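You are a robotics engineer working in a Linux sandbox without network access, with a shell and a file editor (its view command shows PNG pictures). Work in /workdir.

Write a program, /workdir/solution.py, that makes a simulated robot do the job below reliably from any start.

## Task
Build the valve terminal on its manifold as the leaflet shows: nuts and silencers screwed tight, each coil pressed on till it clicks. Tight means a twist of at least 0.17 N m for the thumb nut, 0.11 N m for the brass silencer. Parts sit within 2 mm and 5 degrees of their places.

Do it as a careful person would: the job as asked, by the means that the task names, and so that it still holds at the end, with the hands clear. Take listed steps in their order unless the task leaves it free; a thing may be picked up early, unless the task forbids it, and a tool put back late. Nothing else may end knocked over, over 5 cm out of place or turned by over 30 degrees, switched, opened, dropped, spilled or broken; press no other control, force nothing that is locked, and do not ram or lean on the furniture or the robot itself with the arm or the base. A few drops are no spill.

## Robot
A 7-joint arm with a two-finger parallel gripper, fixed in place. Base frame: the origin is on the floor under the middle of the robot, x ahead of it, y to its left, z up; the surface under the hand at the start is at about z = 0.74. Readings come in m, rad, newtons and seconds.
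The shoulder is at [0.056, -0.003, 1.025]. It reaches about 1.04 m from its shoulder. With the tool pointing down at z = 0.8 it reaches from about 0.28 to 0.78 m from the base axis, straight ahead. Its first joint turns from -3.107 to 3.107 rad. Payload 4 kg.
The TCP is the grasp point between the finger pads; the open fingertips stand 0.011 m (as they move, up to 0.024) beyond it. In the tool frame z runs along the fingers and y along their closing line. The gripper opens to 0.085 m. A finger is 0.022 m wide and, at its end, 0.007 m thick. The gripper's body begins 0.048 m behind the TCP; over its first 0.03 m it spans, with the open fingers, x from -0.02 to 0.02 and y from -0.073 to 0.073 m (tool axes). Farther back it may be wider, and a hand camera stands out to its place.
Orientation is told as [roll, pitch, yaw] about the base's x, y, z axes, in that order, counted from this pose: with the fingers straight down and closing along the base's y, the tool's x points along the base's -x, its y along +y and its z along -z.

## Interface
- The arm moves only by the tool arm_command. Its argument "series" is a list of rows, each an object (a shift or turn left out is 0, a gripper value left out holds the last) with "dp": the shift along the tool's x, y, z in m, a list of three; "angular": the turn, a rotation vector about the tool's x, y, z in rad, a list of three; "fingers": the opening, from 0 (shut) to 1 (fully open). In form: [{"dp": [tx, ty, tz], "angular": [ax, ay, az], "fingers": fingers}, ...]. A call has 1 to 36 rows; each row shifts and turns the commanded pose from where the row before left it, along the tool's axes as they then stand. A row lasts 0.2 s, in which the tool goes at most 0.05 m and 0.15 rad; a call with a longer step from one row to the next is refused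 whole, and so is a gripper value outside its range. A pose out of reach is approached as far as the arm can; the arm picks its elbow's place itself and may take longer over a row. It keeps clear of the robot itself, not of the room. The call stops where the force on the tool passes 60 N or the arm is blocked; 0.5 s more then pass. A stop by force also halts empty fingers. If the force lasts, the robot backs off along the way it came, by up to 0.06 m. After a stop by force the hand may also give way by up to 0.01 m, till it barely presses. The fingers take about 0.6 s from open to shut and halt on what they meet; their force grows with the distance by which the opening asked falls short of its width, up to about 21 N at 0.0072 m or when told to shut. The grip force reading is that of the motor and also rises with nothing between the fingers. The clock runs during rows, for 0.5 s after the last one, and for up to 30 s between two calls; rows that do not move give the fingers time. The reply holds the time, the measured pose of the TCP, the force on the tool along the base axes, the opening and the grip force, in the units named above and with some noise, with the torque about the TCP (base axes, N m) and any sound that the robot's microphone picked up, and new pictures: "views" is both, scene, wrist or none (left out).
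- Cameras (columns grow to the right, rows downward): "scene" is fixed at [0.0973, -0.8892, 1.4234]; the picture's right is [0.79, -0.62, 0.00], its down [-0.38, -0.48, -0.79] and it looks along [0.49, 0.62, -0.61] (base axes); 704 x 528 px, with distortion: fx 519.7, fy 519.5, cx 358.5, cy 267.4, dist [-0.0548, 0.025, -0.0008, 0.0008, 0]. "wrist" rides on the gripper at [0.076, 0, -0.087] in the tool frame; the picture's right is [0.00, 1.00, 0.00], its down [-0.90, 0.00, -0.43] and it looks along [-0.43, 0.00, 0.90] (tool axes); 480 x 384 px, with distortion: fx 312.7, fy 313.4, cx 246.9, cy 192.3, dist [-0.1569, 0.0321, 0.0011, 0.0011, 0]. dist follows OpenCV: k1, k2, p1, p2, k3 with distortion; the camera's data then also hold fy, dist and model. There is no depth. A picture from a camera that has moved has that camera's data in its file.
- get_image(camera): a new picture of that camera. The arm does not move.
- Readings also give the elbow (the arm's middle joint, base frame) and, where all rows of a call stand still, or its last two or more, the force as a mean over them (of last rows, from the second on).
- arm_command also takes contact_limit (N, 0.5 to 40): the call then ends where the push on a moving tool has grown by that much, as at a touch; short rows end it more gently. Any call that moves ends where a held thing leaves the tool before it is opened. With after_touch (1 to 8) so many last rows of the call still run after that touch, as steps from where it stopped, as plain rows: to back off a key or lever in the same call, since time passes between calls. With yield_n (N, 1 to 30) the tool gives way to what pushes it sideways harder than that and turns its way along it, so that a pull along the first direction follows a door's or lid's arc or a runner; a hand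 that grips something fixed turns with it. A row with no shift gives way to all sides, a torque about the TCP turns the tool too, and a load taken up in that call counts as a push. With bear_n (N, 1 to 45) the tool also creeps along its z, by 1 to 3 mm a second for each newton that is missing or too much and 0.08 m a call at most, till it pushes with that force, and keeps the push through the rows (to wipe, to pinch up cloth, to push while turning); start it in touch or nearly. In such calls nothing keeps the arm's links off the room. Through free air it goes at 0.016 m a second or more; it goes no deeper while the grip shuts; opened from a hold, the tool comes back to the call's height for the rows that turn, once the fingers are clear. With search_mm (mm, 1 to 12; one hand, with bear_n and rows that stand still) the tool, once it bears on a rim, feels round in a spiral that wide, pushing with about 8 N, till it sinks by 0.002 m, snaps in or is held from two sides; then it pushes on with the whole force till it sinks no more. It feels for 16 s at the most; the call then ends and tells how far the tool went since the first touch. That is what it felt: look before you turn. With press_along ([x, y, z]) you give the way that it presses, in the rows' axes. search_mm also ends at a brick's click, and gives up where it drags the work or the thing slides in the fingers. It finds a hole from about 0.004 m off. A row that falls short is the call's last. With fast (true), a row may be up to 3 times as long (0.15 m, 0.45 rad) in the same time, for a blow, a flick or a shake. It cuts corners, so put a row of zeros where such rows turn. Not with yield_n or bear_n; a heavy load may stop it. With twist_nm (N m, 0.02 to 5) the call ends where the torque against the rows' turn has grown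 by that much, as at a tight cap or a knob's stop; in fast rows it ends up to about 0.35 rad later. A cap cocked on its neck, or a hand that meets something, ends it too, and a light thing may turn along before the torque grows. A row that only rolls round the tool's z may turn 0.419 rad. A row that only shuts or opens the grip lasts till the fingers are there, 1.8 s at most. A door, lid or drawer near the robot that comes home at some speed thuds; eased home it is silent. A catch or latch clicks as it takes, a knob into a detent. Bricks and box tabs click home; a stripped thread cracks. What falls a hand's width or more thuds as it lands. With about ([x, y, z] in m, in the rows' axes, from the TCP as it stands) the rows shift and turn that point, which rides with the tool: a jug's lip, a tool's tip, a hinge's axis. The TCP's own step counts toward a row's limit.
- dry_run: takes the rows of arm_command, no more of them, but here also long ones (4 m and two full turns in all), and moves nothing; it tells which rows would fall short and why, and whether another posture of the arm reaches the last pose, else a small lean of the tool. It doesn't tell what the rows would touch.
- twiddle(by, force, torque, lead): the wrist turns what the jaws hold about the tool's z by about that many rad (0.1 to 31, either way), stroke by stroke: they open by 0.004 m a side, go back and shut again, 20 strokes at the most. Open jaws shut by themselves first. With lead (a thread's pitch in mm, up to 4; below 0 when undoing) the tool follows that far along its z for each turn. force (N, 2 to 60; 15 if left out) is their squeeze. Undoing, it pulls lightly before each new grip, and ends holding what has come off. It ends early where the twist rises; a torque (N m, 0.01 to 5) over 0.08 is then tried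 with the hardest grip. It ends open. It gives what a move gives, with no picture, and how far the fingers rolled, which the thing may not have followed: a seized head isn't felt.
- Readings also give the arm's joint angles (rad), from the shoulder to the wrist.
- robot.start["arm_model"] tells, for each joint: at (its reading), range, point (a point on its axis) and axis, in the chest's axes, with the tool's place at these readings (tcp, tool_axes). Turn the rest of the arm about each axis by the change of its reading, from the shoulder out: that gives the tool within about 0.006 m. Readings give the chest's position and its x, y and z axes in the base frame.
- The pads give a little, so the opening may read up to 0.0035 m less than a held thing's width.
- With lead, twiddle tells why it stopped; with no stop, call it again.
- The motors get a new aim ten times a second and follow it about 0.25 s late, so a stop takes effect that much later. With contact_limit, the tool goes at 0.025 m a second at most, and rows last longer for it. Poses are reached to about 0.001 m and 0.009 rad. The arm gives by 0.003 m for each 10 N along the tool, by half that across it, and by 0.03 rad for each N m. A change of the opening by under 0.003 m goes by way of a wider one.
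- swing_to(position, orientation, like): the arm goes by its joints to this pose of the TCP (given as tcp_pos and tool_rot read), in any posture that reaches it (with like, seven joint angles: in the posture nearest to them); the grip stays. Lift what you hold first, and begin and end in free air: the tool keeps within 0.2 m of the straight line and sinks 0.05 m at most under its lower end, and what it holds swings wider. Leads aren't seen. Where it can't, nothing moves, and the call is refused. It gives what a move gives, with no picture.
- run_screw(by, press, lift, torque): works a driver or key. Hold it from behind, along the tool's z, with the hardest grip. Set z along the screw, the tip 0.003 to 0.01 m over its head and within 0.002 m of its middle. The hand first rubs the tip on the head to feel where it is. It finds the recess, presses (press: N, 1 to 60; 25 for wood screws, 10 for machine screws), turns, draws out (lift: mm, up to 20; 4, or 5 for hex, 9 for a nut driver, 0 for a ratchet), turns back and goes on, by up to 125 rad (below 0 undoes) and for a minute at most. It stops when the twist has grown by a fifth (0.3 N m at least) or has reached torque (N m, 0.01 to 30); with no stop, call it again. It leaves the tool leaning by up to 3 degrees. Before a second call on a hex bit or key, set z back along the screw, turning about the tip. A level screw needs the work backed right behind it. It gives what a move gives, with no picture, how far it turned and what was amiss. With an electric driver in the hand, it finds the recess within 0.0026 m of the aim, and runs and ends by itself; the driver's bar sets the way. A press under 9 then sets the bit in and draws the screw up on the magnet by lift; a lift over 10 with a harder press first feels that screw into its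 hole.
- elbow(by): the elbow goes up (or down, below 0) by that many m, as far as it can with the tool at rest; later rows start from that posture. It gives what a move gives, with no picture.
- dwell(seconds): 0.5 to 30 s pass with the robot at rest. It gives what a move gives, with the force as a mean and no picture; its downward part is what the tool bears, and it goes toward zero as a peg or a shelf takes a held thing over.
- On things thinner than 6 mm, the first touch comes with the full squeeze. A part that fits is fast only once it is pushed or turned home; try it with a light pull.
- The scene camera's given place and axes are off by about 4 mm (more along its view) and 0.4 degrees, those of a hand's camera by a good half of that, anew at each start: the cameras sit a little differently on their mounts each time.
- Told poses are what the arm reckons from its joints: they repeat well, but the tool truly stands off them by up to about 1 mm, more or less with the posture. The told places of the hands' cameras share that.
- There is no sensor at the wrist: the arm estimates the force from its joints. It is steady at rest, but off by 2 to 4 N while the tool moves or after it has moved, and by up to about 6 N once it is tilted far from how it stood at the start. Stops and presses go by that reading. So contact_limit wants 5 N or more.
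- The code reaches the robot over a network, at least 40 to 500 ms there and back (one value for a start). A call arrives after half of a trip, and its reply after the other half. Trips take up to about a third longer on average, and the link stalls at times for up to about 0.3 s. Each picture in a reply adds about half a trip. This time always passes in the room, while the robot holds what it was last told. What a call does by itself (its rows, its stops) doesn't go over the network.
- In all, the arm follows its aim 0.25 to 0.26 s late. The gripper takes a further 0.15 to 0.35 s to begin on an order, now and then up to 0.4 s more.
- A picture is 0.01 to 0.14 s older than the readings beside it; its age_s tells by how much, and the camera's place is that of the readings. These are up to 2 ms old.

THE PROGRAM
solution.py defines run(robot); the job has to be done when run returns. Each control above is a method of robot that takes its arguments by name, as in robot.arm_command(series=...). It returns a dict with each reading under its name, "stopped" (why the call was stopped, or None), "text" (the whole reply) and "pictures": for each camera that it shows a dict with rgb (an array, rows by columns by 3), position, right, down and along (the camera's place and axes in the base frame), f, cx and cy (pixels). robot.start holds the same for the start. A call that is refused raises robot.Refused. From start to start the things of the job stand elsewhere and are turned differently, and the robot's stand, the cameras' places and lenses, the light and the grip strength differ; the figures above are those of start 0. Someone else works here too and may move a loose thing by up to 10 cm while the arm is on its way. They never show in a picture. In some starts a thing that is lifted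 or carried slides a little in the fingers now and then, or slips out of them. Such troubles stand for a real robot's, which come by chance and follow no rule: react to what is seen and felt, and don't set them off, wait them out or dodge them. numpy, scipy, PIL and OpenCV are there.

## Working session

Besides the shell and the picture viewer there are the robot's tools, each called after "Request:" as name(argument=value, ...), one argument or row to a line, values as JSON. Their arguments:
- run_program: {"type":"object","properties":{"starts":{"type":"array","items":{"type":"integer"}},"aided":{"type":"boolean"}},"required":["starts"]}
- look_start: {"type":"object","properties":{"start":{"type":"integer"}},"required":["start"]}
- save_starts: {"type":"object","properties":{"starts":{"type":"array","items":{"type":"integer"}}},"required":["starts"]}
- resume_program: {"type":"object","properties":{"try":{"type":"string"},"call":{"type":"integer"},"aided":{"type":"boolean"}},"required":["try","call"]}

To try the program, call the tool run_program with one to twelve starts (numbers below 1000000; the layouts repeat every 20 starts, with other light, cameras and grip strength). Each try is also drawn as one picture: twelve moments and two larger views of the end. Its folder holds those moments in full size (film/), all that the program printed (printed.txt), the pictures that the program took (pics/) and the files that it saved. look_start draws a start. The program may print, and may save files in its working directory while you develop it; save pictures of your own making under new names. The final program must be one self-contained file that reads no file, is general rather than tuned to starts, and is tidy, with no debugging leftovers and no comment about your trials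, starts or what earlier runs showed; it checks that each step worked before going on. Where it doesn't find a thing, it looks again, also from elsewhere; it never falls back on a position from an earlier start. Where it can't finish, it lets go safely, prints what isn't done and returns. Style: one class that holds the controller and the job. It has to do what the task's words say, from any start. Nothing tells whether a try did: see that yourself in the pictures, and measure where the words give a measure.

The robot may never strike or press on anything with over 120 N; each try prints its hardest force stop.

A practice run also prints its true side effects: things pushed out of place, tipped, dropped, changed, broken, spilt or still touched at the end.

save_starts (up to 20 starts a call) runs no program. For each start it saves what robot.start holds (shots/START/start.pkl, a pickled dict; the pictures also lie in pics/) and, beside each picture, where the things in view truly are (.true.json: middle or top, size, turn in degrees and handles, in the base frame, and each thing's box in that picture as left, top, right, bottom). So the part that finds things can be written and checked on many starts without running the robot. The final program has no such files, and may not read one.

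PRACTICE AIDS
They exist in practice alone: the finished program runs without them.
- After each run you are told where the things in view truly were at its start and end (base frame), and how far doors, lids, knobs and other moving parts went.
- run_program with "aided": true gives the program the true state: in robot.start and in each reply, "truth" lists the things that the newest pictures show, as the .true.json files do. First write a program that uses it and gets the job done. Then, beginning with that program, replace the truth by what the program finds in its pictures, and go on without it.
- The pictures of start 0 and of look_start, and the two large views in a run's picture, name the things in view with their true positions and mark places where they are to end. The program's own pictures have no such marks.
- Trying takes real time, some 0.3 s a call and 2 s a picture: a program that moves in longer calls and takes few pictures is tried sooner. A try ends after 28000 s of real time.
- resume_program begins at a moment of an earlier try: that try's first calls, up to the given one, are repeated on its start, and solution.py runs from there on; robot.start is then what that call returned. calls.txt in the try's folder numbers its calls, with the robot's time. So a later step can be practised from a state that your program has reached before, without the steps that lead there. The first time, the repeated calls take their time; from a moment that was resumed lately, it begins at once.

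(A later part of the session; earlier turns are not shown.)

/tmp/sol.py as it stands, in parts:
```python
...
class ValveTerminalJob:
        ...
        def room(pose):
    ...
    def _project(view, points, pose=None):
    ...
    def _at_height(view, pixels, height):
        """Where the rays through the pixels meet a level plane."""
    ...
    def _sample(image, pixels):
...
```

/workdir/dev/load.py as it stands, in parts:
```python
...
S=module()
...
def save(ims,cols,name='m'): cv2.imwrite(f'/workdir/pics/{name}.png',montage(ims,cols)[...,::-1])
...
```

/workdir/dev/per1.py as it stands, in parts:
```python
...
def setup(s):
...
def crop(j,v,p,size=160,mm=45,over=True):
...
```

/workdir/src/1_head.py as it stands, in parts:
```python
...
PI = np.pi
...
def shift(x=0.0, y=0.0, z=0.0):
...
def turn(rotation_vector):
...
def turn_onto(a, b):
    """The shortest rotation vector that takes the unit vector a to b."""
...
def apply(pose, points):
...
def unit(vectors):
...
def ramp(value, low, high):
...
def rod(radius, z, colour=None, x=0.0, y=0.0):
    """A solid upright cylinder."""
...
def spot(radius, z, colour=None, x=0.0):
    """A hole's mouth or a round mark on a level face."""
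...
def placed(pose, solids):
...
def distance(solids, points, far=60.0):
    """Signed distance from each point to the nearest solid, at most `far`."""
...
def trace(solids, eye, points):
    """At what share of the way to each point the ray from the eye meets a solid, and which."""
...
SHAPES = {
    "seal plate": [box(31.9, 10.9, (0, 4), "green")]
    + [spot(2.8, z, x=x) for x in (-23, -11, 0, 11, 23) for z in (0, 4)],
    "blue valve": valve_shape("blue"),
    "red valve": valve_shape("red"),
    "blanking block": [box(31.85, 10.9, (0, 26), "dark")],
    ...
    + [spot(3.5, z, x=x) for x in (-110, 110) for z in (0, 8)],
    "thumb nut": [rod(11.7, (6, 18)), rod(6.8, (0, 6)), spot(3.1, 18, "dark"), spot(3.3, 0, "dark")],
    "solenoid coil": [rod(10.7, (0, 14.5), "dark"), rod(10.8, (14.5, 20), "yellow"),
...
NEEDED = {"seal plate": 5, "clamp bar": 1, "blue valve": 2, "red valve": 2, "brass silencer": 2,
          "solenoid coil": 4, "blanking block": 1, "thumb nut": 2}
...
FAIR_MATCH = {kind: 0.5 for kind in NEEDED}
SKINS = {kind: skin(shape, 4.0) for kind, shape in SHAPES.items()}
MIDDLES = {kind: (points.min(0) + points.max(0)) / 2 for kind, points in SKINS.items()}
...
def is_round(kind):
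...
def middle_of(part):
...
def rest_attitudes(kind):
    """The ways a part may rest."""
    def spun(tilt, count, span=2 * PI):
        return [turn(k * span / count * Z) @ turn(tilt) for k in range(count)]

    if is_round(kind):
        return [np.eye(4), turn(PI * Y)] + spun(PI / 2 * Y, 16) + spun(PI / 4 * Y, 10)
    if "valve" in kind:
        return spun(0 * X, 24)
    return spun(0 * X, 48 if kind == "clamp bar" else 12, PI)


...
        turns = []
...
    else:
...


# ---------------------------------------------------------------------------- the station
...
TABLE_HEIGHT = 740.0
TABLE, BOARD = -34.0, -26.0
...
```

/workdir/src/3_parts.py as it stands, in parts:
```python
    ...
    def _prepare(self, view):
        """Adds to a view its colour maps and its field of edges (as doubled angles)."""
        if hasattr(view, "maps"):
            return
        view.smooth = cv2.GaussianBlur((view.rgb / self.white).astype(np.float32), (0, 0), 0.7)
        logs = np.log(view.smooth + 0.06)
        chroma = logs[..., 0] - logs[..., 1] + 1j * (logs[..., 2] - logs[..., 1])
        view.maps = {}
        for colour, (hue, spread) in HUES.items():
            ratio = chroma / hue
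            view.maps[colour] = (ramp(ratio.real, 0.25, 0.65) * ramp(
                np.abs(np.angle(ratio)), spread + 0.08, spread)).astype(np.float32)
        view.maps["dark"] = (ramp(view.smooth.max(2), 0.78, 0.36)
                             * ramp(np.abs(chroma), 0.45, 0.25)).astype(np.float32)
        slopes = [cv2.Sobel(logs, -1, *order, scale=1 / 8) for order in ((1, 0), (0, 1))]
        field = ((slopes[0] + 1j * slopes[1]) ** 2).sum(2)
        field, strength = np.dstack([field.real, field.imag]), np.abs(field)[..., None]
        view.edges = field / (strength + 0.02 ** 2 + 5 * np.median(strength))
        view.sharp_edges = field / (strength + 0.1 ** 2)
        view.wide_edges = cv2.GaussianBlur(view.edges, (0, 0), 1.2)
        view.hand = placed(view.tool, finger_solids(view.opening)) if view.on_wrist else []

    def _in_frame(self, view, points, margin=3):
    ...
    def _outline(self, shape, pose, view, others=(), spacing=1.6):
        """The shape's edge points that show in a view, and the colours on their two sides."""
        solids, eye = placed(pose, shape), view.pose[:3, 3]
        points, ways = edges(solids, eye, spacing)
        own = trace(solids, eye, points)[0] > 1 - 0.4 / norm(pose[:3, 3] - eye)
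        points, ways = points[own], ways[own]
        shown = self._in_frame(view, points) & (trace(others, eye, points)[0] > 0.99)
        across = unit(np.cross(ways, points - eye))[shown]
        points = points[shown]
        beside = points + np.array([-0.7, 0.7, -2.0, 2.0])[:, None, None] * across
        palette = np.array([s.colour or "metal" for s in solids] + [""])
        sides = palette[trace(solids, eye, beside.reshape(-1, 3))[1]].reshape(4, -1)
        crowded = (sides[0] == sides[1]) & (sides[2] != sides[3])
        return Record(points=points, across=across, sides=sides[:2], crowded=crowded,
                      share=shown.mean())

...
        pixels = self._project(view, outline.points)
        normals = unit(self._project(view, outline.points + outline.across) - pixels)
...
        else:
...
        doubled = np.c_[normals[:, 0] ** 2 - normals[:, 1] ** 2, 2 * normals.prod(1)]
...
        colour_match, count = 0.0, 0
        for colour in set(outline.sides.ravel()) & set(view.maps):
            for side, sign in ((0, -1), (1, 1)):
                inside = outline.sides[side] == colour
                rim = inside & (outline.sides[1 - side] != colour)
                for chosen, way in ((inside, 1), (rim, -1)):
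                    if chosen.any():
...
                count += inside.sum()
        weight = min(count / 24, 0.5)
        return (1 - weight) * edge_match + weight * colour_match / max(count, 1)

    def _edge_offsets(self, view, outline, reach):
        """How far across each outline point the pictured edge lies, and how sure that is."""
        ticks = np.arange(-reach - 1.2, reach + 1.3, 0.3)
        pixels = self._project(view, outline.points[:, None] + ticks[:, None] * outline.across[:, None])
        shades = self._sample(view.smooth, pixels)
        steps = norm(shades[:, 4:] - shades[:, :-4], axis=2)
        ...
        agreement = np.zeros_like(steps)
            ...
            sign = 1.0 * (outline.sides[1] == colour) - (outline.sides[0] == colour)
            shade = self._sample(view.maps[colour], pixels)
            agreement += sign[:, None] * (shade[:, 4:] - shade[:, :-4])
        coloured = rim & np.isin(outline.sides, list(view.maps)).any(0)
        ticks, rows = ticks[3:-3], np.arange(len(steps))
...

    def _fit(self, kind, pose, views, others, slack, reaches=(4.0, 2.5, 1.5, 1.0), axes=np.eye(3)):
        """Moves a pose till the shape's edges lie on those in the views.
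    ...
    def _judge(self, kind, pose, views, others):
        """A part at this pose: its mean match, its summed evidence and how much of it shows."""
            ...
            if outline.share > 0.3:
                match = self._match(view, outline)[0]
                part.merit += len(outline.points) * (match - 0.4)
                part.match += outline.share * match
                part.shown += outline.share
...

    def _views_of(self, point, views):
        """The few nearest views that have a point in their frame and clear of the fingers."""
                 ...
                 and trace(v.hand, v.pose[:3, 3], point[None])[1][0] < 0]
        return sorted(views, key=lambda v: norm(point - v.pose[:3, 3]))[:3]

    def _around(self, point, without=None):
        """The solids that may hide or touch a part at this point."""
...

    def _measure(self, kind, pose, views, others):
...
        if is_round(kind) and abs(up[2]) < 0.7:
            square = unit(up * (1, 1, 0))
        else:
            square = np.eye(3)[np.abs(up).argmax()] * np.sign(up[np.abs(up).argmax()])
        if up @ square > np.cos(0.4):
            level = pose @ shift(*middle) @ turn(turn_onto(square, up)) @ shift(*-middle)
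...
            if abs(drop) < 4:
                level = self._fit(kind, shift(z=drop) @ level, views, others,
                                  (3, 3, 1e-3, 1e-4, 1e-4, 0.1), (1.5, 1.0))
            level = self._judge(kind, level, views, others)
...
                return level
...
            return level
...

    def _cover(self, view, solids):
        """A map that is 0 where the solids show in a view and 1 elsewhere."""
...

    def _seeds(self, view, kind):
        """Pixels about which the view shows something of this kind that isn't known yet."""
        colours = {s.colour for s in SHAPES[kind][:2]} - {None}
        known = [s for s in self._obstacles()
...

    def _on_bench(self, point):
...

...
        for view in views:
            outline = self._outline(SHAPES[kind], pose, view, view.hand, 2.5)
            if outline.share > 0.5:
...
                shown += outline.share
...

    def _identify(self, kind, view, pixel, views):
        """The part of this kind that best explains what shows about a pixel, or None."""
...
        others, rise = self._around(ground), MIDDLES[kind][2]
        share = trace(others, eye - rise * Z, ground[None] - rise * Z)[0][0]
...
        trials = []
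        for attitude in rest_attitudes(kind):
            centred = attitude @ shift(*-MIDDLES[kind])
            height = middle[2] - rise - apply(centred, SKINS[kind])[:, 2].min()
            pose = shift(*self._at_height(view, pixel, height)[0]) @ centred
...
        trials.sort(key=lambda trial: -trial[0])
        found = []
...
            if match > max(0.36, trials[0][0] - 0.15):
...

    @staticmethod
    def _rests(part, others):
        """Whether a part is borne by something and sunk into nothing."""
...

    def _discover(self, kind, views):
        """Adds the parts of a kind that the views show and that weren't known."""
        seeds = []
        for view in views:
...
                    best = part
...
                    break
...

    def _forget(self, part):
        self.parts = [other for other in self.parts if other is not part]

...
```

View /workdir/pics/m.png

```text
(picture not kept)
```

```bash
cd /workdir && cat src/3_parts.py | sed -n 1,400p | grep -n "def " && python - <<'E'
s=open('src/3_parts.py').read()

a=s.index("    def _match(self"); b=s.index("    def _edge_offsets")
s=s[:a]+'''    def _match(self, view, outline, moves=None):
        """How well edges and colours bear an outline out (0 to 1), as it is or for each move."""
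        pixels = self._project(view, outline.points)
        normals = unit(self._project(view, outline.points + outline.across) - pixels)
        if moves is None:
            field, pixels = view.edges, pixels[:, None]
        else:
            field, pixels = view.wide_edges, self._project(view, outline.points[:, None] + moves)
        doubled = np.c_[normals[:, 0] ** 2 - normals[:, 1] ** 2, 2 * normals.prod(1)]
        edge_match = np.einsum("nok,nk->o", self._sample(field, pixels), doubled) / len(pixels)
        colour_match, count = 0.0, 0
        for colour in set(outline.sides.ravel()) & set(view.maps):
            for side, sign in ((0, -1), (1, 1)):
                inside = outline.sides[side] == colour
                rim = inside & (outline.sides[1 - side] != colour)
                for chosen, way in ((inside, 1), (rim, -1)):
                    if chosen.any():
                        beside = pixels[chosen] + way * sign * 1.8 * normals[chosen, None]
                        colour_match += way * self._sample(view.maps[colour], beside).sum(0)
                count += inside.sum()
        weight = min(count / 24, 0.5)
        return (1 - weight) * edge_match + weight * colour_match / max(count, 1)

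'''+s[b:]

a=s.index("    def _measure"); b=s.index("    def _cover")
s=s[:a]+'''    def _measure(self, kind, pose, views, others):
        """Fits a resting part; it is taken to be square on its support unless a tilt fits better."""
        up, middle, level = pose[2, :3], MIDDLES[kind], None
        if is_round(kind) and abs(up[2]) < 0.7:
            square = unit(up * (1, 1, 0))
        else:
            square = np.eye(3)[np.abs(up).argmax()] * np.sign(up[np.abs(up).argmax()])
        if up @ square > np.cos(0.4):
            level = pose @ shift(*middle) @ turn(turn_onto(square, up)) @ shift(*-middle)
            level = self._fit(kind, level, views, others, (8, 8, 3, 1e-4, 1e-4, 0.3))
            lowest = apply(level, SKINS[kind])[:, 2].min()
            drop = min(self.station[2, 3] + np.array([TABLE, BOARD]) - lowest, key=abs)
            if abs(drop) < 4:
                level = self._fit(kind, shift(z=drop) @ level, views, others,
                                  (3, 3, 1e-3, 1e-4, 1e-4, 0.1), (1.5, 1.0))
            level = self._judge(kind, level, views, others)
            if level.match > 0.8 or kind in FLAT_PARTS and level.match > GOOD_MATCH:
                return level
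        tilted = self._fit(kind, pose, views, others, (8, 8, 3, 0.15, 0.15, 0.3), (4, 3, 2, 1.5, 1))
        tilted = self._judge(kind, tilted, views, others)
        if level and level.match > tilted.match - 0.03 - 0.04 * is_round(kind):
            return level
        return tilted

'''+s[b:]

a=s.index("    def _identify"); b=s.index("    @staticmethod\n    def _rests")
s=s[:a]+'''    def _best_move(self, kind, pose, moves, views):
        """The pose after that one of the moves which the views bear out best, and its match."""
        total, shown = -norm(moves, axis=1) / 1000, 0.0
        for view in views:
            outline = self._outline(SHAPES[kind], pose, view, view.hand, 2.5)
            if outline.share > 0.5:
                total = total + outline.share * self._match(view, outline, moves)
                shown += outline.share
        return shift(*moves[total.argmax()]) @ pose, total.max() / max(shown, 0.8)

    def _identify(self, kind, view, pixel, views):
        """The part of this kind that best explains what shows about a pixel, or None."""
        eye, ground = view.pose[:3, 3], self._at_height(view, pixel, TABLE_HEIGHT)[0]
        others, rise = self._around(ground), MIDDLES[kind][2]
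        share = trace(others, eye - rise * Z, ground[None] - rise * Z)[0][0]
        middle = eye + min(share, 1.0) * (ground - eye)
        views, length = self._views_of(middle, views), SHAPES[kind][0].half[0]
        ticks = np.linspace(-1, 1, 13) * (8.5 if is_round(kind) else 13)
        grid = np.stack(np.meshgrid(ticks, ticks, [0]), -1).reshape(-1, 3)
        trials = []
        for attitude in rest_attitudes(kind):
            centred = attitude @ shift(*-MIDDLES[kind])
            height = middle[2] - rise - apply(centred, SKINS[kind])[:, 2].min()
            pose = shift(*self._at_height(view, pixel, height)[0]) @ centred
            pose, match = self._best_move(kind, pose, grid, [view])
            trials.append((match + 0.1 * (attitude[2, 2] > 0.99), pose))
        trials.sort(key=lambda trial: -trial[0])
        found = []
        for match, pose in trials[:4]:
            if match > max(0.36, trials[0][0] - 0.15):
                for _ in range(1 if is_round(kind) else 2):
                    along = np.arange(-0.6 * length, 0.6 * length, 1.5)[:, None] * pose[:3, 0]
                    pose = self._best_move(kind, pose, along, [view])[0]
                    pose = self._fit(kind, pose, [view], others, (8, 8, 1, 0.005, 0.005, 0.3), (4, 2))
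                sight = eye - apply(pose, MIDDLES[kind])
                rises = np.arange(-9, 24, 1.5)[:, None] * sight / sight[2]
                pose = self._best_move(kind, pose, rises, views)[0]
                found.append(self._measure(kind, pose, views, others))
        if found and max(part.match for part in found) > 0.4:
            best = max(found, key=lambda part: part.merit)
            found += [self._measure(kind, pose, views, others) for pose in look_alikes(best)]
        found = [part for part in found if self._rests(part, others)]
        return max(found, key=lambda part: part.merit, default=None)

'''+s[b:]

a=s.index("    def _discover"); b=s.index("    def _forget")
s=s[:a]+'''    def _discover(self, kind, views):
        """Adds the parts of a kind that the views show and that weren't known."""
        seeds = []
        for view in views:
            for heat, pixel in self._seeds(view, kind):
                point = self._at_height(view, pixel, TABLE_HEIGHT + 14)[0]
                span = norm(point - view.pose[:3, 3])
                if self._on_bench(point) and span < 420:
                    clear = self._in_frame(view, point, 35) * (pixel[1] < 230)
                    seeds.append(Record(view=view, pixel=pixel, point=point,
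                                        rank=heat * (1 + clear) / span))
        seeds.sort(key=lambda seed: -seed.rank)
        while seeds:
            group, best = [s for s in seeds if norm(s.point - seeds[0].point) < 16], None
            for seed in group[:3]:
                part = self._identify(kind, seed.view, seed.pixel, views)
                if part and (not best or part.match > best.match):
                    best = part
                if not best or not 0.35 < best.match < GOOD_MATCH:
                    break
            seeds = [s for s in seeds if norm(s.point - group[0].point) >= 16]
            if best and best.match > FAIR_MATCH[kind]:
                self.parts.append(best)
                solids = placed(best.pose, SHAPES[kind])
                seeds = [s for s in seeds if distance(solids, np.linspace(
                    s.point, 0.85 * s.point + 0.15 * s.view.pose[:3, 3], 15)).min() > 6]

'''+s[b:]
open('src/3_parts.py','w').write(s)

s=open('src/1_head.py').read()
s=s.replace("FAIR_MATCH = {kind: 0.5 for kind in NEEDED}\n",'FLAT_PARTS = ("seal plate", "clamp bar")\nGOOD_MATCH = 0.68\nFAIR_MATCH = {kind: 0.5 for kind in NEEDED}\n')
s=s.replace("        return spun(0 * X, 24) + spun(PI / 2 * X, 24) + spun(-PI / 2 * X, 24)\n    if kind == \"blanking block\":\n        return spun(0 * X, 12, PI) + spun(PI / 2 * X, 12, PI)\n","        return spun(0 * X, 24)\n")
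s=s.replace('''    return spun(0 * X, 48 if kind == "clamp bar" else 12, PI)

''','''    return spun(0 * X, 48 if kind == "clamp bar" else 12, PI)


def look_alikes(part):
    """Other poses in which the part's main body would take about the same room."""
    if part.kind in FLAT_PARTS:
        turns = []
    elif is_round(part.kind):
        turns = [turn(PI * Y)]
    elif part.kind == "blanking block":
        turns = [turn(PI / 2 * X)]
    else:
        turns = [turn(a * PI * Z) @ turn(b * PI / 2 * X) for a in (0, 1) for b in range(4)][1:]
    centre = shift(z=9 if part.kind == "thumb nut" else SHAPES[part.kind][0].pose[2, 3]
                   if part.kind != "solenoid coil" else 13.5)
    poses = [part.pose @ centre @ t @ inv(centre) for t in turns]
    return [pose for pose in poses if pose[2, 2] > -0.7 or is_round(part.kind)]

''')
open('src/1_head.py','w').write(s)
E
cd dev; sed -i 's/        if p: p.coarse=j.coarse//; s/ c{min(\[p.coarse for p in P\],default=0):.2f}//' per4.py; export OMP_NUM_THREADS=1 OPENBLAS_NUM_THREADS=1; time timeout 560 python per4.py
```

```text
4:    def _prepare(self, view):
26:    def _in_frame(self, view, points, margin=3):
30:    def _outline(self, shape, pose, view, others=(), spacing=1.6):
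46:    def _match(self, view, outline, offsets=np.zeros((1, 2)), coarse=False):
68:    def _edge_offsets(self, view, outline, reach):
90:    def _fit(self, kind, pose, views, others, slack, reaches=(4.0, 2.5, 1.5, 1.0), axes=np.eye(3)):
120:    def _judge(self, kind, pose, views, others):
133:    def _views_of(self, point, views):
139:    def _around(self, point, without=None):
144:    def _measure(self, kind, pose, views, others):
167:    def _cover(self, view, solids):
178:    def _seeds(self, view, kind):
199:    def _on_bench(self, point):
203:    def _identify(self, kind, view, pixel, views):
233:    def _deepen(self, kind, pose, eye, views):
247:    def _rests(part, others):
252:    def _discover(self, kind, views):
268:    def _forget(self, part):
271:    def _recheck(self, views):
283:    def _observe(self, views):
288:    def _locate_leaflet(self, views):
290:        def pose_at(x, y, yaw):
297:        def support(place):
316:    def _take_stock(self, views, scene):
0 30s | seal  5 0.71/0.00 n5| clamp 1 0.51/0.49 n5| blue  2 0.82/0.00 n2| red v 2 0.76/0.00 n2| brass 2 0.84/0.00 n2| solen 4 0.75/0.08 n28| blank 1 0.74/0.35 n24| thumb 3!! 0.50/0.49 n43
   clamp bar [ 609. -413.  762.] err 14.4 tilt 0/0 m 0.51
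   MISSED thumb nut [0.754, -0.572, 0.749] 0
1 27s | seal  5 0.71/0.00 n5| clamp 1 0.54/0.00 n2| blue  2 0.78/0.00 n2| red v 2 0.76/0.00 n2| brass 2 0.77/0.00 n2| solen 4 0.64/0.06 n26| blank 1 0.65/0.37 n21| thumb 2 0.79/0.44 n31
   clamp bar [602. -66. 762.] err 6.5 tilt 0/0 m 0.54
   solenoid coil [523. -31. 755.] err 2.1 tilt 73/67 m 0.64
   thumb nut [ 750. -168.  749.] err 0.2 tilt 180/0 m 0.79
2 18s | seal  5 0.66/0.00 n9| clamp 1 0.78/0.00 n1| blue  2 0.71/0.00 n2| red v 2 0.73/0.00 n2| brass 2 0.69/0.00 n2| solen 4 0.72/0.00 n20| blank 1 0.75/0.26 n17| thumb 2 0.67/0.29 n27
3 20s | seal  5 0.70/0.00 n5| clamp 2!! 0.56/0.00 n2| blue  2 0.77/0.00 n2| red v 2 0.81/0.00 n2| brass 2 0.82/0.00 n2| solen 4 0.52/0.20 n19| blank 1 0.72/0.32 n17| thumb 1!! 0.79/0.28 n23
   clamp bar [599. -11. 760.] err 4.5 tilt 0/0 m 0.56
   clamp bar [595. -11. 761.] err 0.9 tilt 8/0 m 0.87
   solenoid coil [565.  15. 757.] err 4.6 tilt 106/66 m 0.52
   MISSED thumb nut [0.715, -0.189, 0.752] 90
6 25s | seal  5 0.69/0.00 n5| clamp 1 0.80/0.50 n3| blue  2 0.78/0.00 n3| red v 2 0.81/0.00 n2| brass 2 0.87/0.00 n2| solen 4 0.70/0.32 n23| blank 1 0.75/0.19 n19| thumb 2 0.66/0.37 n33
9 29s | seal  5 0.70/0.00 n5| clamp 0!! 0.00/0.47 n6| blue  2 0.76/0.00 n2| red v 2 0.71/0.00 n2| brass 2 0.75/0.00 n2| solen 4 0.75/0.36 n46| blank 1 0.82/0.43 n28| thumb 2 0.63/0.49 n48
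   MISSED clamp bar [0.271, -0.641, 0.762] 0
   thumb nut [ 115. -763.  752.] err 5.5 tilt 41/0 m 0.63
   thumb nut [  27. -564.  749.] err 0.9 tilt 180/0 m 0.64
10 20s | seal  5 0.70/0.00 n5| clamp 1 0.55/0.00 n2| blue  2 0.81/0.00 n3| red v 2 0.79/0.00 n2| brass 2 0.82/0.00 n2| solen 4 0.73/0.00 n20| blank 1 0.73/0.19 n16| thumb 3!! 0.52/0.49 n36
   clamp bar [ 604. -112.  761.] err 9.1 tilt 11/0 m 0.55
   solenoid coil [364.  43. 756.] err 3.6 tilt 0/0 m 0.76
11 20s | seal  5 0.69/0.00 n5| clamp 1 0.52/0.50 n3| blue  2 0.75/0.00 n2| red v 2 0.75/0.00 n2| brass 2 0.84/0.00 n2| solen 4 0.67/0.00 n23| blank 1 0.77/0.16 n16| thumb 1!! 0.68/0.33 n29
   clamp bar [620.  -5. 762.] err 5.6 tilt 0/0 m 0.52
   MISSED thumb nut [0.476, -0.151, 0.752] 90
13 19s | seal  5 0.73/0.00 n5| clamp 1 0.61/0.00 n1| blue  2 0.76/0.00 n2| red v 2 0.78/0.00 n2| brass 2 0.77/0.00 n2| solen 4 0.77/0.33 n24| blank 1 0.70/0.40 n17| thumb 2 0.64/0.30 n34
   clamp bar [ 653. -112.  762.] err 8.3 tilt 0/0 m 0.61
   thumb nut [ 686. -310.  749.] err 1.1 tilt 180/0 m 0.64
14 15s | seal  5 0.70/0.00 n5| clamp 1 0.79/0.00 n1| blue  2 0.71/0.00 n2| red v 2 0.80/0.00 n2| brass 2 0.84/0.00 n2| solen 4 0.72/0.00 n20| blank 1 0.76/0.36 n16| thumb 2 0.74/0.46 n25
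   thumb nut [901. -92. 752.] err 6.0 tilt 39/0 m 0.81
16 19s | seal  5 0.70/0.00 n5| clamp 1 0.52/0.00 n1| blue  2 0.73/0.00 n2| red v 2 0.75/0.00 n2| brass 2 0.63/0.38 n4| solen 4 0.71/0.13 n20| blank 1 0.78/0.29 n12| thumb 3!! 0.54/0.44 n28
   clamp bar [ 601. -111.  761.] err 6.4 tilt 1/0 m 0.52
   thumb nut [ 387. -257.  749.] err 1.1 tilt 180/0 m 0.65
real	2m14.242s
user	4m9.615s
sys	0m1.481s
```

```bash
cd /workdir && python - <<'E'
s=open('src/3_parts.py').read()
s=s.replace('''        """How well edges and colours bear an outline out (0 to 1), as it is or for each move."""''','''        """How well edges and colours bear an outline out, as it is or for each move.

        Gives the mean (0 to 1) and the sum of what each point has over chance.
        """''')
s=s.replace('''        return (1 - weight) * edge_match + weight * colour_match / max(count, 1)
''','''        return ((1 - weight) * edge_match + weight * colour_match / max(count, 1),
                len(pixels) * (edge_match - 0.3) + colour_match - 0.4 * count)
''')
s=s.replace('''                match = self._match(view, outline)[0]
                part.merit += len(outline.points) * (match - 0.4)
''','''                (match,), (merit,) = self._match(view, outline)
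                part.merit += merit
''')
s=s.replace("self._match(view, outline, moves)\n","self._match(view, outline, moves)[0]\n")
s=s.replace('''                for _ in range(1 if is_round(kind) else 2):
                    along = np.arange(-0.6 * length, 0.6 * length, 1.5)[:, None] * pose[:3, 0]
                    pose = self._best_move(kind, pose, along, [view])[0]
                    pose = self._fit(kind, pose, [view], others, (8, 8, 1, 0.005, 0.005, 0.3), (4, 2))
                sight = eye - apply(pose, MIDDLES[kind])
                rises = np.arange(-9, 24, 1.5)[:, None] * sight / sight[2]
                pose = self._best_move(kind, pose, rises, views)[0]
''','''                for seeing in [views] if is_round(kind) else [[view], views, views]:
                    pose = self._fit(kind, pose, [view], others, (8, 8, 1, 0.005, 0.005, 0.3), (4, 2))
                    sight = eye - apply(pose, MIDDLES[kind])
                    rises = np.arange(-9, 24, 1.5)[:, None] * sight / sight[2]
                    pose = self._best_move(kind, pose, rises, views)[0]
                    if not is_round(kind):
                        along = np.arange(-0.6 * length, 0.6 * length, 1.5)[:, None] * pose[:3, 0]
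                        pose = self._best_move(kind, pose, along, seeing)[0]
''').replace("[[view], views, views]","[views, views]").replace("for seeing in [views] if is_round(kind) else [views, views]:","for _ in range(1 if is_round(kind) else 2):").replace("along, seeing)","along, views)")
open('src/3_parts.py','w').write(s)
E
cd dev; cat > per7.py <<'E'
from per1 import *
ims=[]
for s,k,c,vi in ((3,'thumb nut',(715,-189,752),None),(11,'thumb nut',(476,-151,752),None),(11,'thumb nut',(476,-151,752),(15,16)),(11,'thumb nut',(476,-151,752),(17,18)),(0,'thumb nut',(754,-572,749),None),(14,'thumb nut',(896,-94,749),None),(9,'thumb nut',(26,-563,749),None),(3,'solenoid coil',(568,19,756),None)):
    j,V=setup(s); c=np.array(c,float); V=V[:15] if vi is None else [V[i] for i in vi]
    vs=j._views_of(c,V); orig=j._measure; L=[]
    def m(*a): p=orig(*a); L.append(p); return p
    j._measure=m
    best=j._identify(k,vs[0],j._project(vs[0],c),V)
    print(s,k,len(vs),[(round(float(np.degrees(np.arccos(np.clip(p.pose[2,2],-1,1))))),round(float(p.match),2),round(float(p.merit)),round(float(np.linalg.norm(S.middle_of(p)-c)),1)) for p in L])
    p=best or (L and L[0]) or S.Record(kind=k,pose=S.shift(*c))
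    ims+=[crop(j,vs[0],p,190,25,False)]+[crop(j,v,p,190,25) for v in (vs*3)[:3]]
save(ims,8)
E
export OMP_NUM_THREADS=1 OPENBLAS_NUM_THREADS=1; timeout 300 python per7.py
```

```text
3 thumb nut 2 [(90, 0.29, -1, 7.8)]
11 thumb nut 3 []
11 thumb nut 2 []
11 thumb nut 2 [(90, 0.28, 4, 8.6), (90, 0.2, -8, 12.1)]
0 thumb nut 1 [(0, 0.49, 44, 4.6), (41, 0.47, 43, 8.5), (37, 0.48, 48, 8.8), (142, 0.25, 23, 6.1)]
14 thumb nut 1 [(0, 0.88, 66, 8.8), (39, 0.81, 54, 5.8), (180, 0.64, 33, 8.8)]
9 thumb nut 3 [(0, 0.77, 99, 0.8), (47, 0.72, 69, 7.0), (46, 0.69, 61, 6.8), (46, 0.72, 76, 6.9), (180, 0.64, 34, 0.9)]
3 solenoid coil 3 []
```

View /workdir/pics/m.png

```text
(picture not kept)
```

```bash
cd /workdir
python - <<'E'
s=open('src/1_head.py').read()
s=s.replace('''    "thumb nut": [rod(11.7, (6, 18)), rod(6.8, (0, 6)), spot(3.1, 18, "dark"), spot(3.3, 0, "dark")],''','''    "thumb nut": [rod(11.8, (6, 18), "knurl"), rod(6.8, (0, 6), "knurl"),
                  spot(3.1, 18, "hole"), spot(3.3, 0, "hole")],''')
s=s.replace('''    centre = shift(z=9 if part.kind == "thumb nut" else SHAPES[part.kind][0].pose[2, 3]
                   if part.kind != "solenoid coil" else 13.5)
    poses = [part.pose @ centre @ t @ inv(centre) for t in turns]
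''','''    heights = {"thumb nut": (9, 12), "solenoid coil": (13.5,), "brass silencer": (25,)}
    poses = [part.pose @ shift(z=z) @ t @ shift(z=-z)
             for t in turns for z in heights.get(part.kind, (13,))]
''')
open('src/1_head.py','w').write(s)
s=open('src/3_parts.py').read()
s=s.replace('''        slopes = [cv2.Sobel(logs''','''        grey = logs.mean(2)
        filled = cv2.morphologyEx(grey, cv2.MORPH_CLOSE, np.ones((19, 19)))
        rimmed = cv2.morphologyEx(grey, cv2.MORPH_OPEN, np.ones((3, 3)))
        view.maps["hole"] = ramp(np.minimum(filled, cv2.dilate(rimmed, np.ones((13, 13)))) - grey, 0.15, 0.5)
        slopes = [cv2.Sobel(logs''')
s=s.replace('''        filled = cv2.morphologyEx(grey, cv2.MORPH_CLOSE, np.ones((19, 19)))
        rimmed = cv2.morphologyEx(grey, cv2.MORPH_OPEN, np.ones((3, 3)))
        view.maps["hole"] = ramp(np.minimum(filled, cv2.dilate(rimmed, np.ones((13, 13)))) - grey, 0.15, 0.5)
''','''        filled = cv2.morphologyEx(grey, cv2.MORPH_CLOSE, np.ones((15, 15)))
        view.maps["hole"] = ramp(filled - grey, 0.12, 0.5)
''')
s=s.replace('''        view.wide_edges =''','''        view.stripes = cv2.GaussianBlur(view.sharp_edges, (0, 0), 1.5)
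        view.wide_edges =''')
s=s.replace('''        return Record(points=points, across=across, sides=sides[:2], crowded=crowded,
                      share=shown.mean())
''','''        maps = dict(view.maps)
        if "knurl" in palette and abs(pose[:3, 2] @ unit(pose[:3, 3] - eye)) < 0.62:
            u, v = unit(np.diff(self._project(view, apply(pose, [0 * Z, 18 * Z])), axis=0)[0])
            maps["knurl"] = ramp(view.stripes @ np.float32([v * v - u * u, -2 * u * v]), 0.05, 0.4)
        return Record(points=points, across=across, sides=sides[:2], crowded=crowded, share=shown.mean(),
                      maps={colour: maps[colour] for colour in set(sides[:2].ravel()) & set(maps)})
''')
s=s.replace('''        for colour in set(outline.sides.ravel()) & set(view.maps):
            for side''','''        for colour, shades in outline.maps.items():
            for side''').replace("self._sample(view.maps[colour], beside)","self._sample(shades, beside)")
s=s.replace('''        for colour in set(outline.sides.ravel()) & set(view.maps):
            sign =''','''        for colour, shades in outline.maps.items():
            sign =''').replace("shade = self._sample(view.maps[colour], pixels)","shade = self._sample(shades, pixels)").replace("list(view.maps)).any(0)","list(outline.maps)).any(0)")
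s=s.replace("colours = {s.colour for s in SHAPES[kind][:2]} - {None}","colours = {s.colour for s in SHAPES[kind][:2]} & set(view.maps)")
s=s.replace("return sorted(views, key=lambda v: norm(point - v.pose[:3, 3]))[:3]","return sorted(views, key=lambda v: norm(point - v.pose[:3, 3])\n                      - 80 * self._in_frame(v, point, 30))[:3]")
s=s.replace("        return max(found, key=lambda part: part.merit, default=None)","        return max(found, key=lambda part: part.merit + 6 * part.shown * (part.pose[2, 2] > 0.99),\n                   default=None)")
open('src/3_parts.py','w').write(s)
E
cd dev; export OMP_NUM_THREADS=1 OPENBLAS_NUM_THREADS=1; timeout 300 python per7.py
```

```text
3 thumb nut 2 [(0, 0.44, 15, 13.8), (41, 0.43, 16, 12.5), (141, 0.38, -5, 13.1), (135, 0.31, 2, 6.4)]
11 thumb nut 3 []
11 thumb nut 2 [(43, 0.25, -62, 13.8)]
11 thumb nut 2 [(51, 0.32, -56, 13.3), (0, 0.28, -8, 12.6)]
0 thumb nut 1 [(0, 0.9, 55, 1.2), (42, 0.89, 53, 7.5), (41, 0.89, 53, 7.4), (166, 0.82, 54, 4.2), (163, 0.81, 53, 6.1)]
14 thumb nut 1 [(0, 0.96, 65, 1.1), (180, 0.79, 47, 1.3), (168, 0.83, 54, 5.2)]
9 thumb nut 3 [(0, 0.79, 99, 0.8), (47, 0.73, 70, 7.0), (46, 0.55, 12, 6.8), (45, 0.75, 77, 6.9), (180, 0.66, 35, 0.9), (180, 0.66, 35, 1.0)]
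3 solenoid coil 3 [(90, 0.4, 51, 3.7), (51, 0.26, -76, 9.6), (50, 0.39, 21, 1.7), (0, 0.24, -109, 8.7), (90, 0.13, -233, 8.5)]
```

View /workdir/pics/m.png

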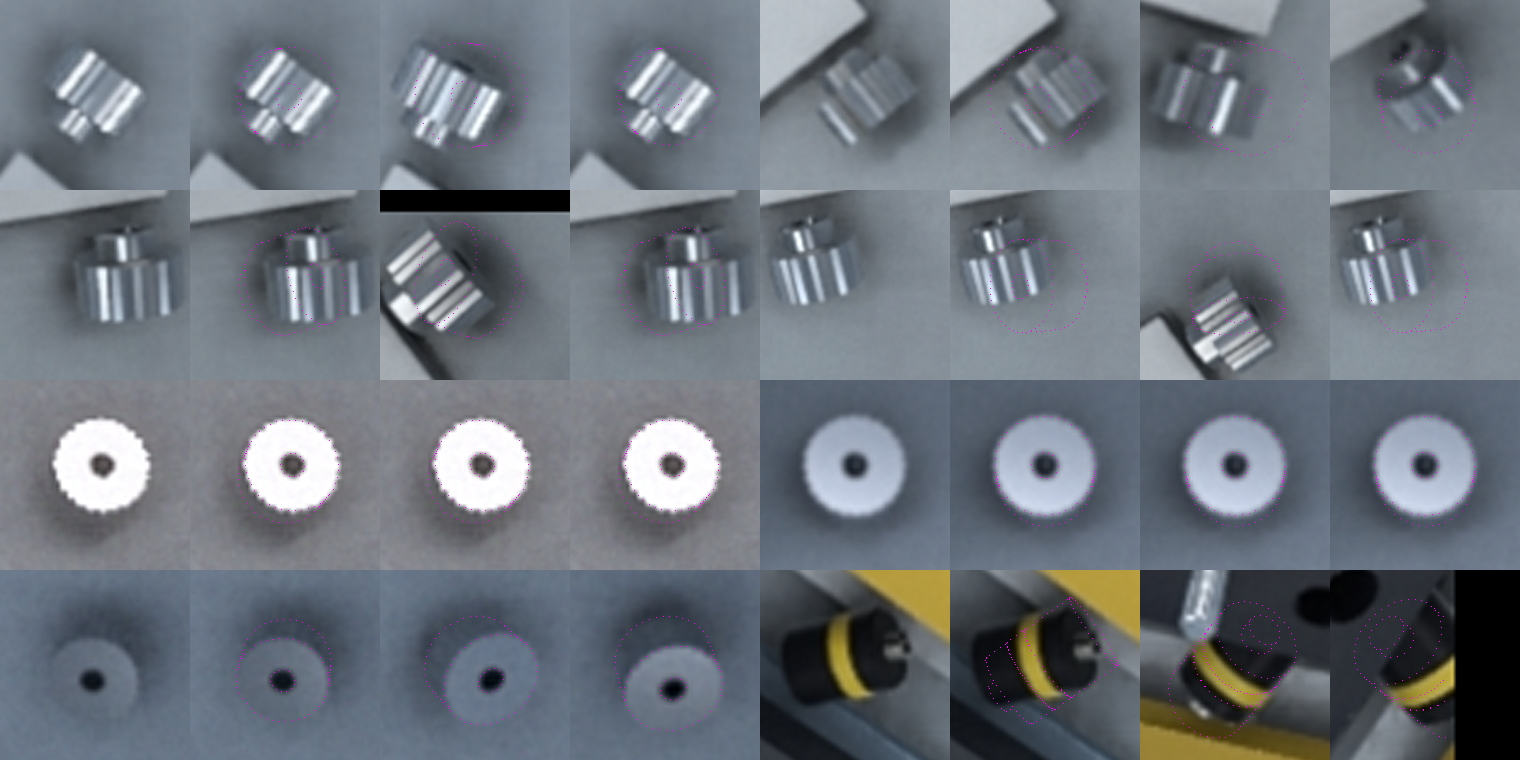

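```bash
cd /workdir && ls && wc -l src/*.py
```

```text
dev
pics
runs
shots
solution.py
src
start0
  303 src/1_head.py
  342 src/2_arm.py
  361 src/3_parts.py
 1006 total
```

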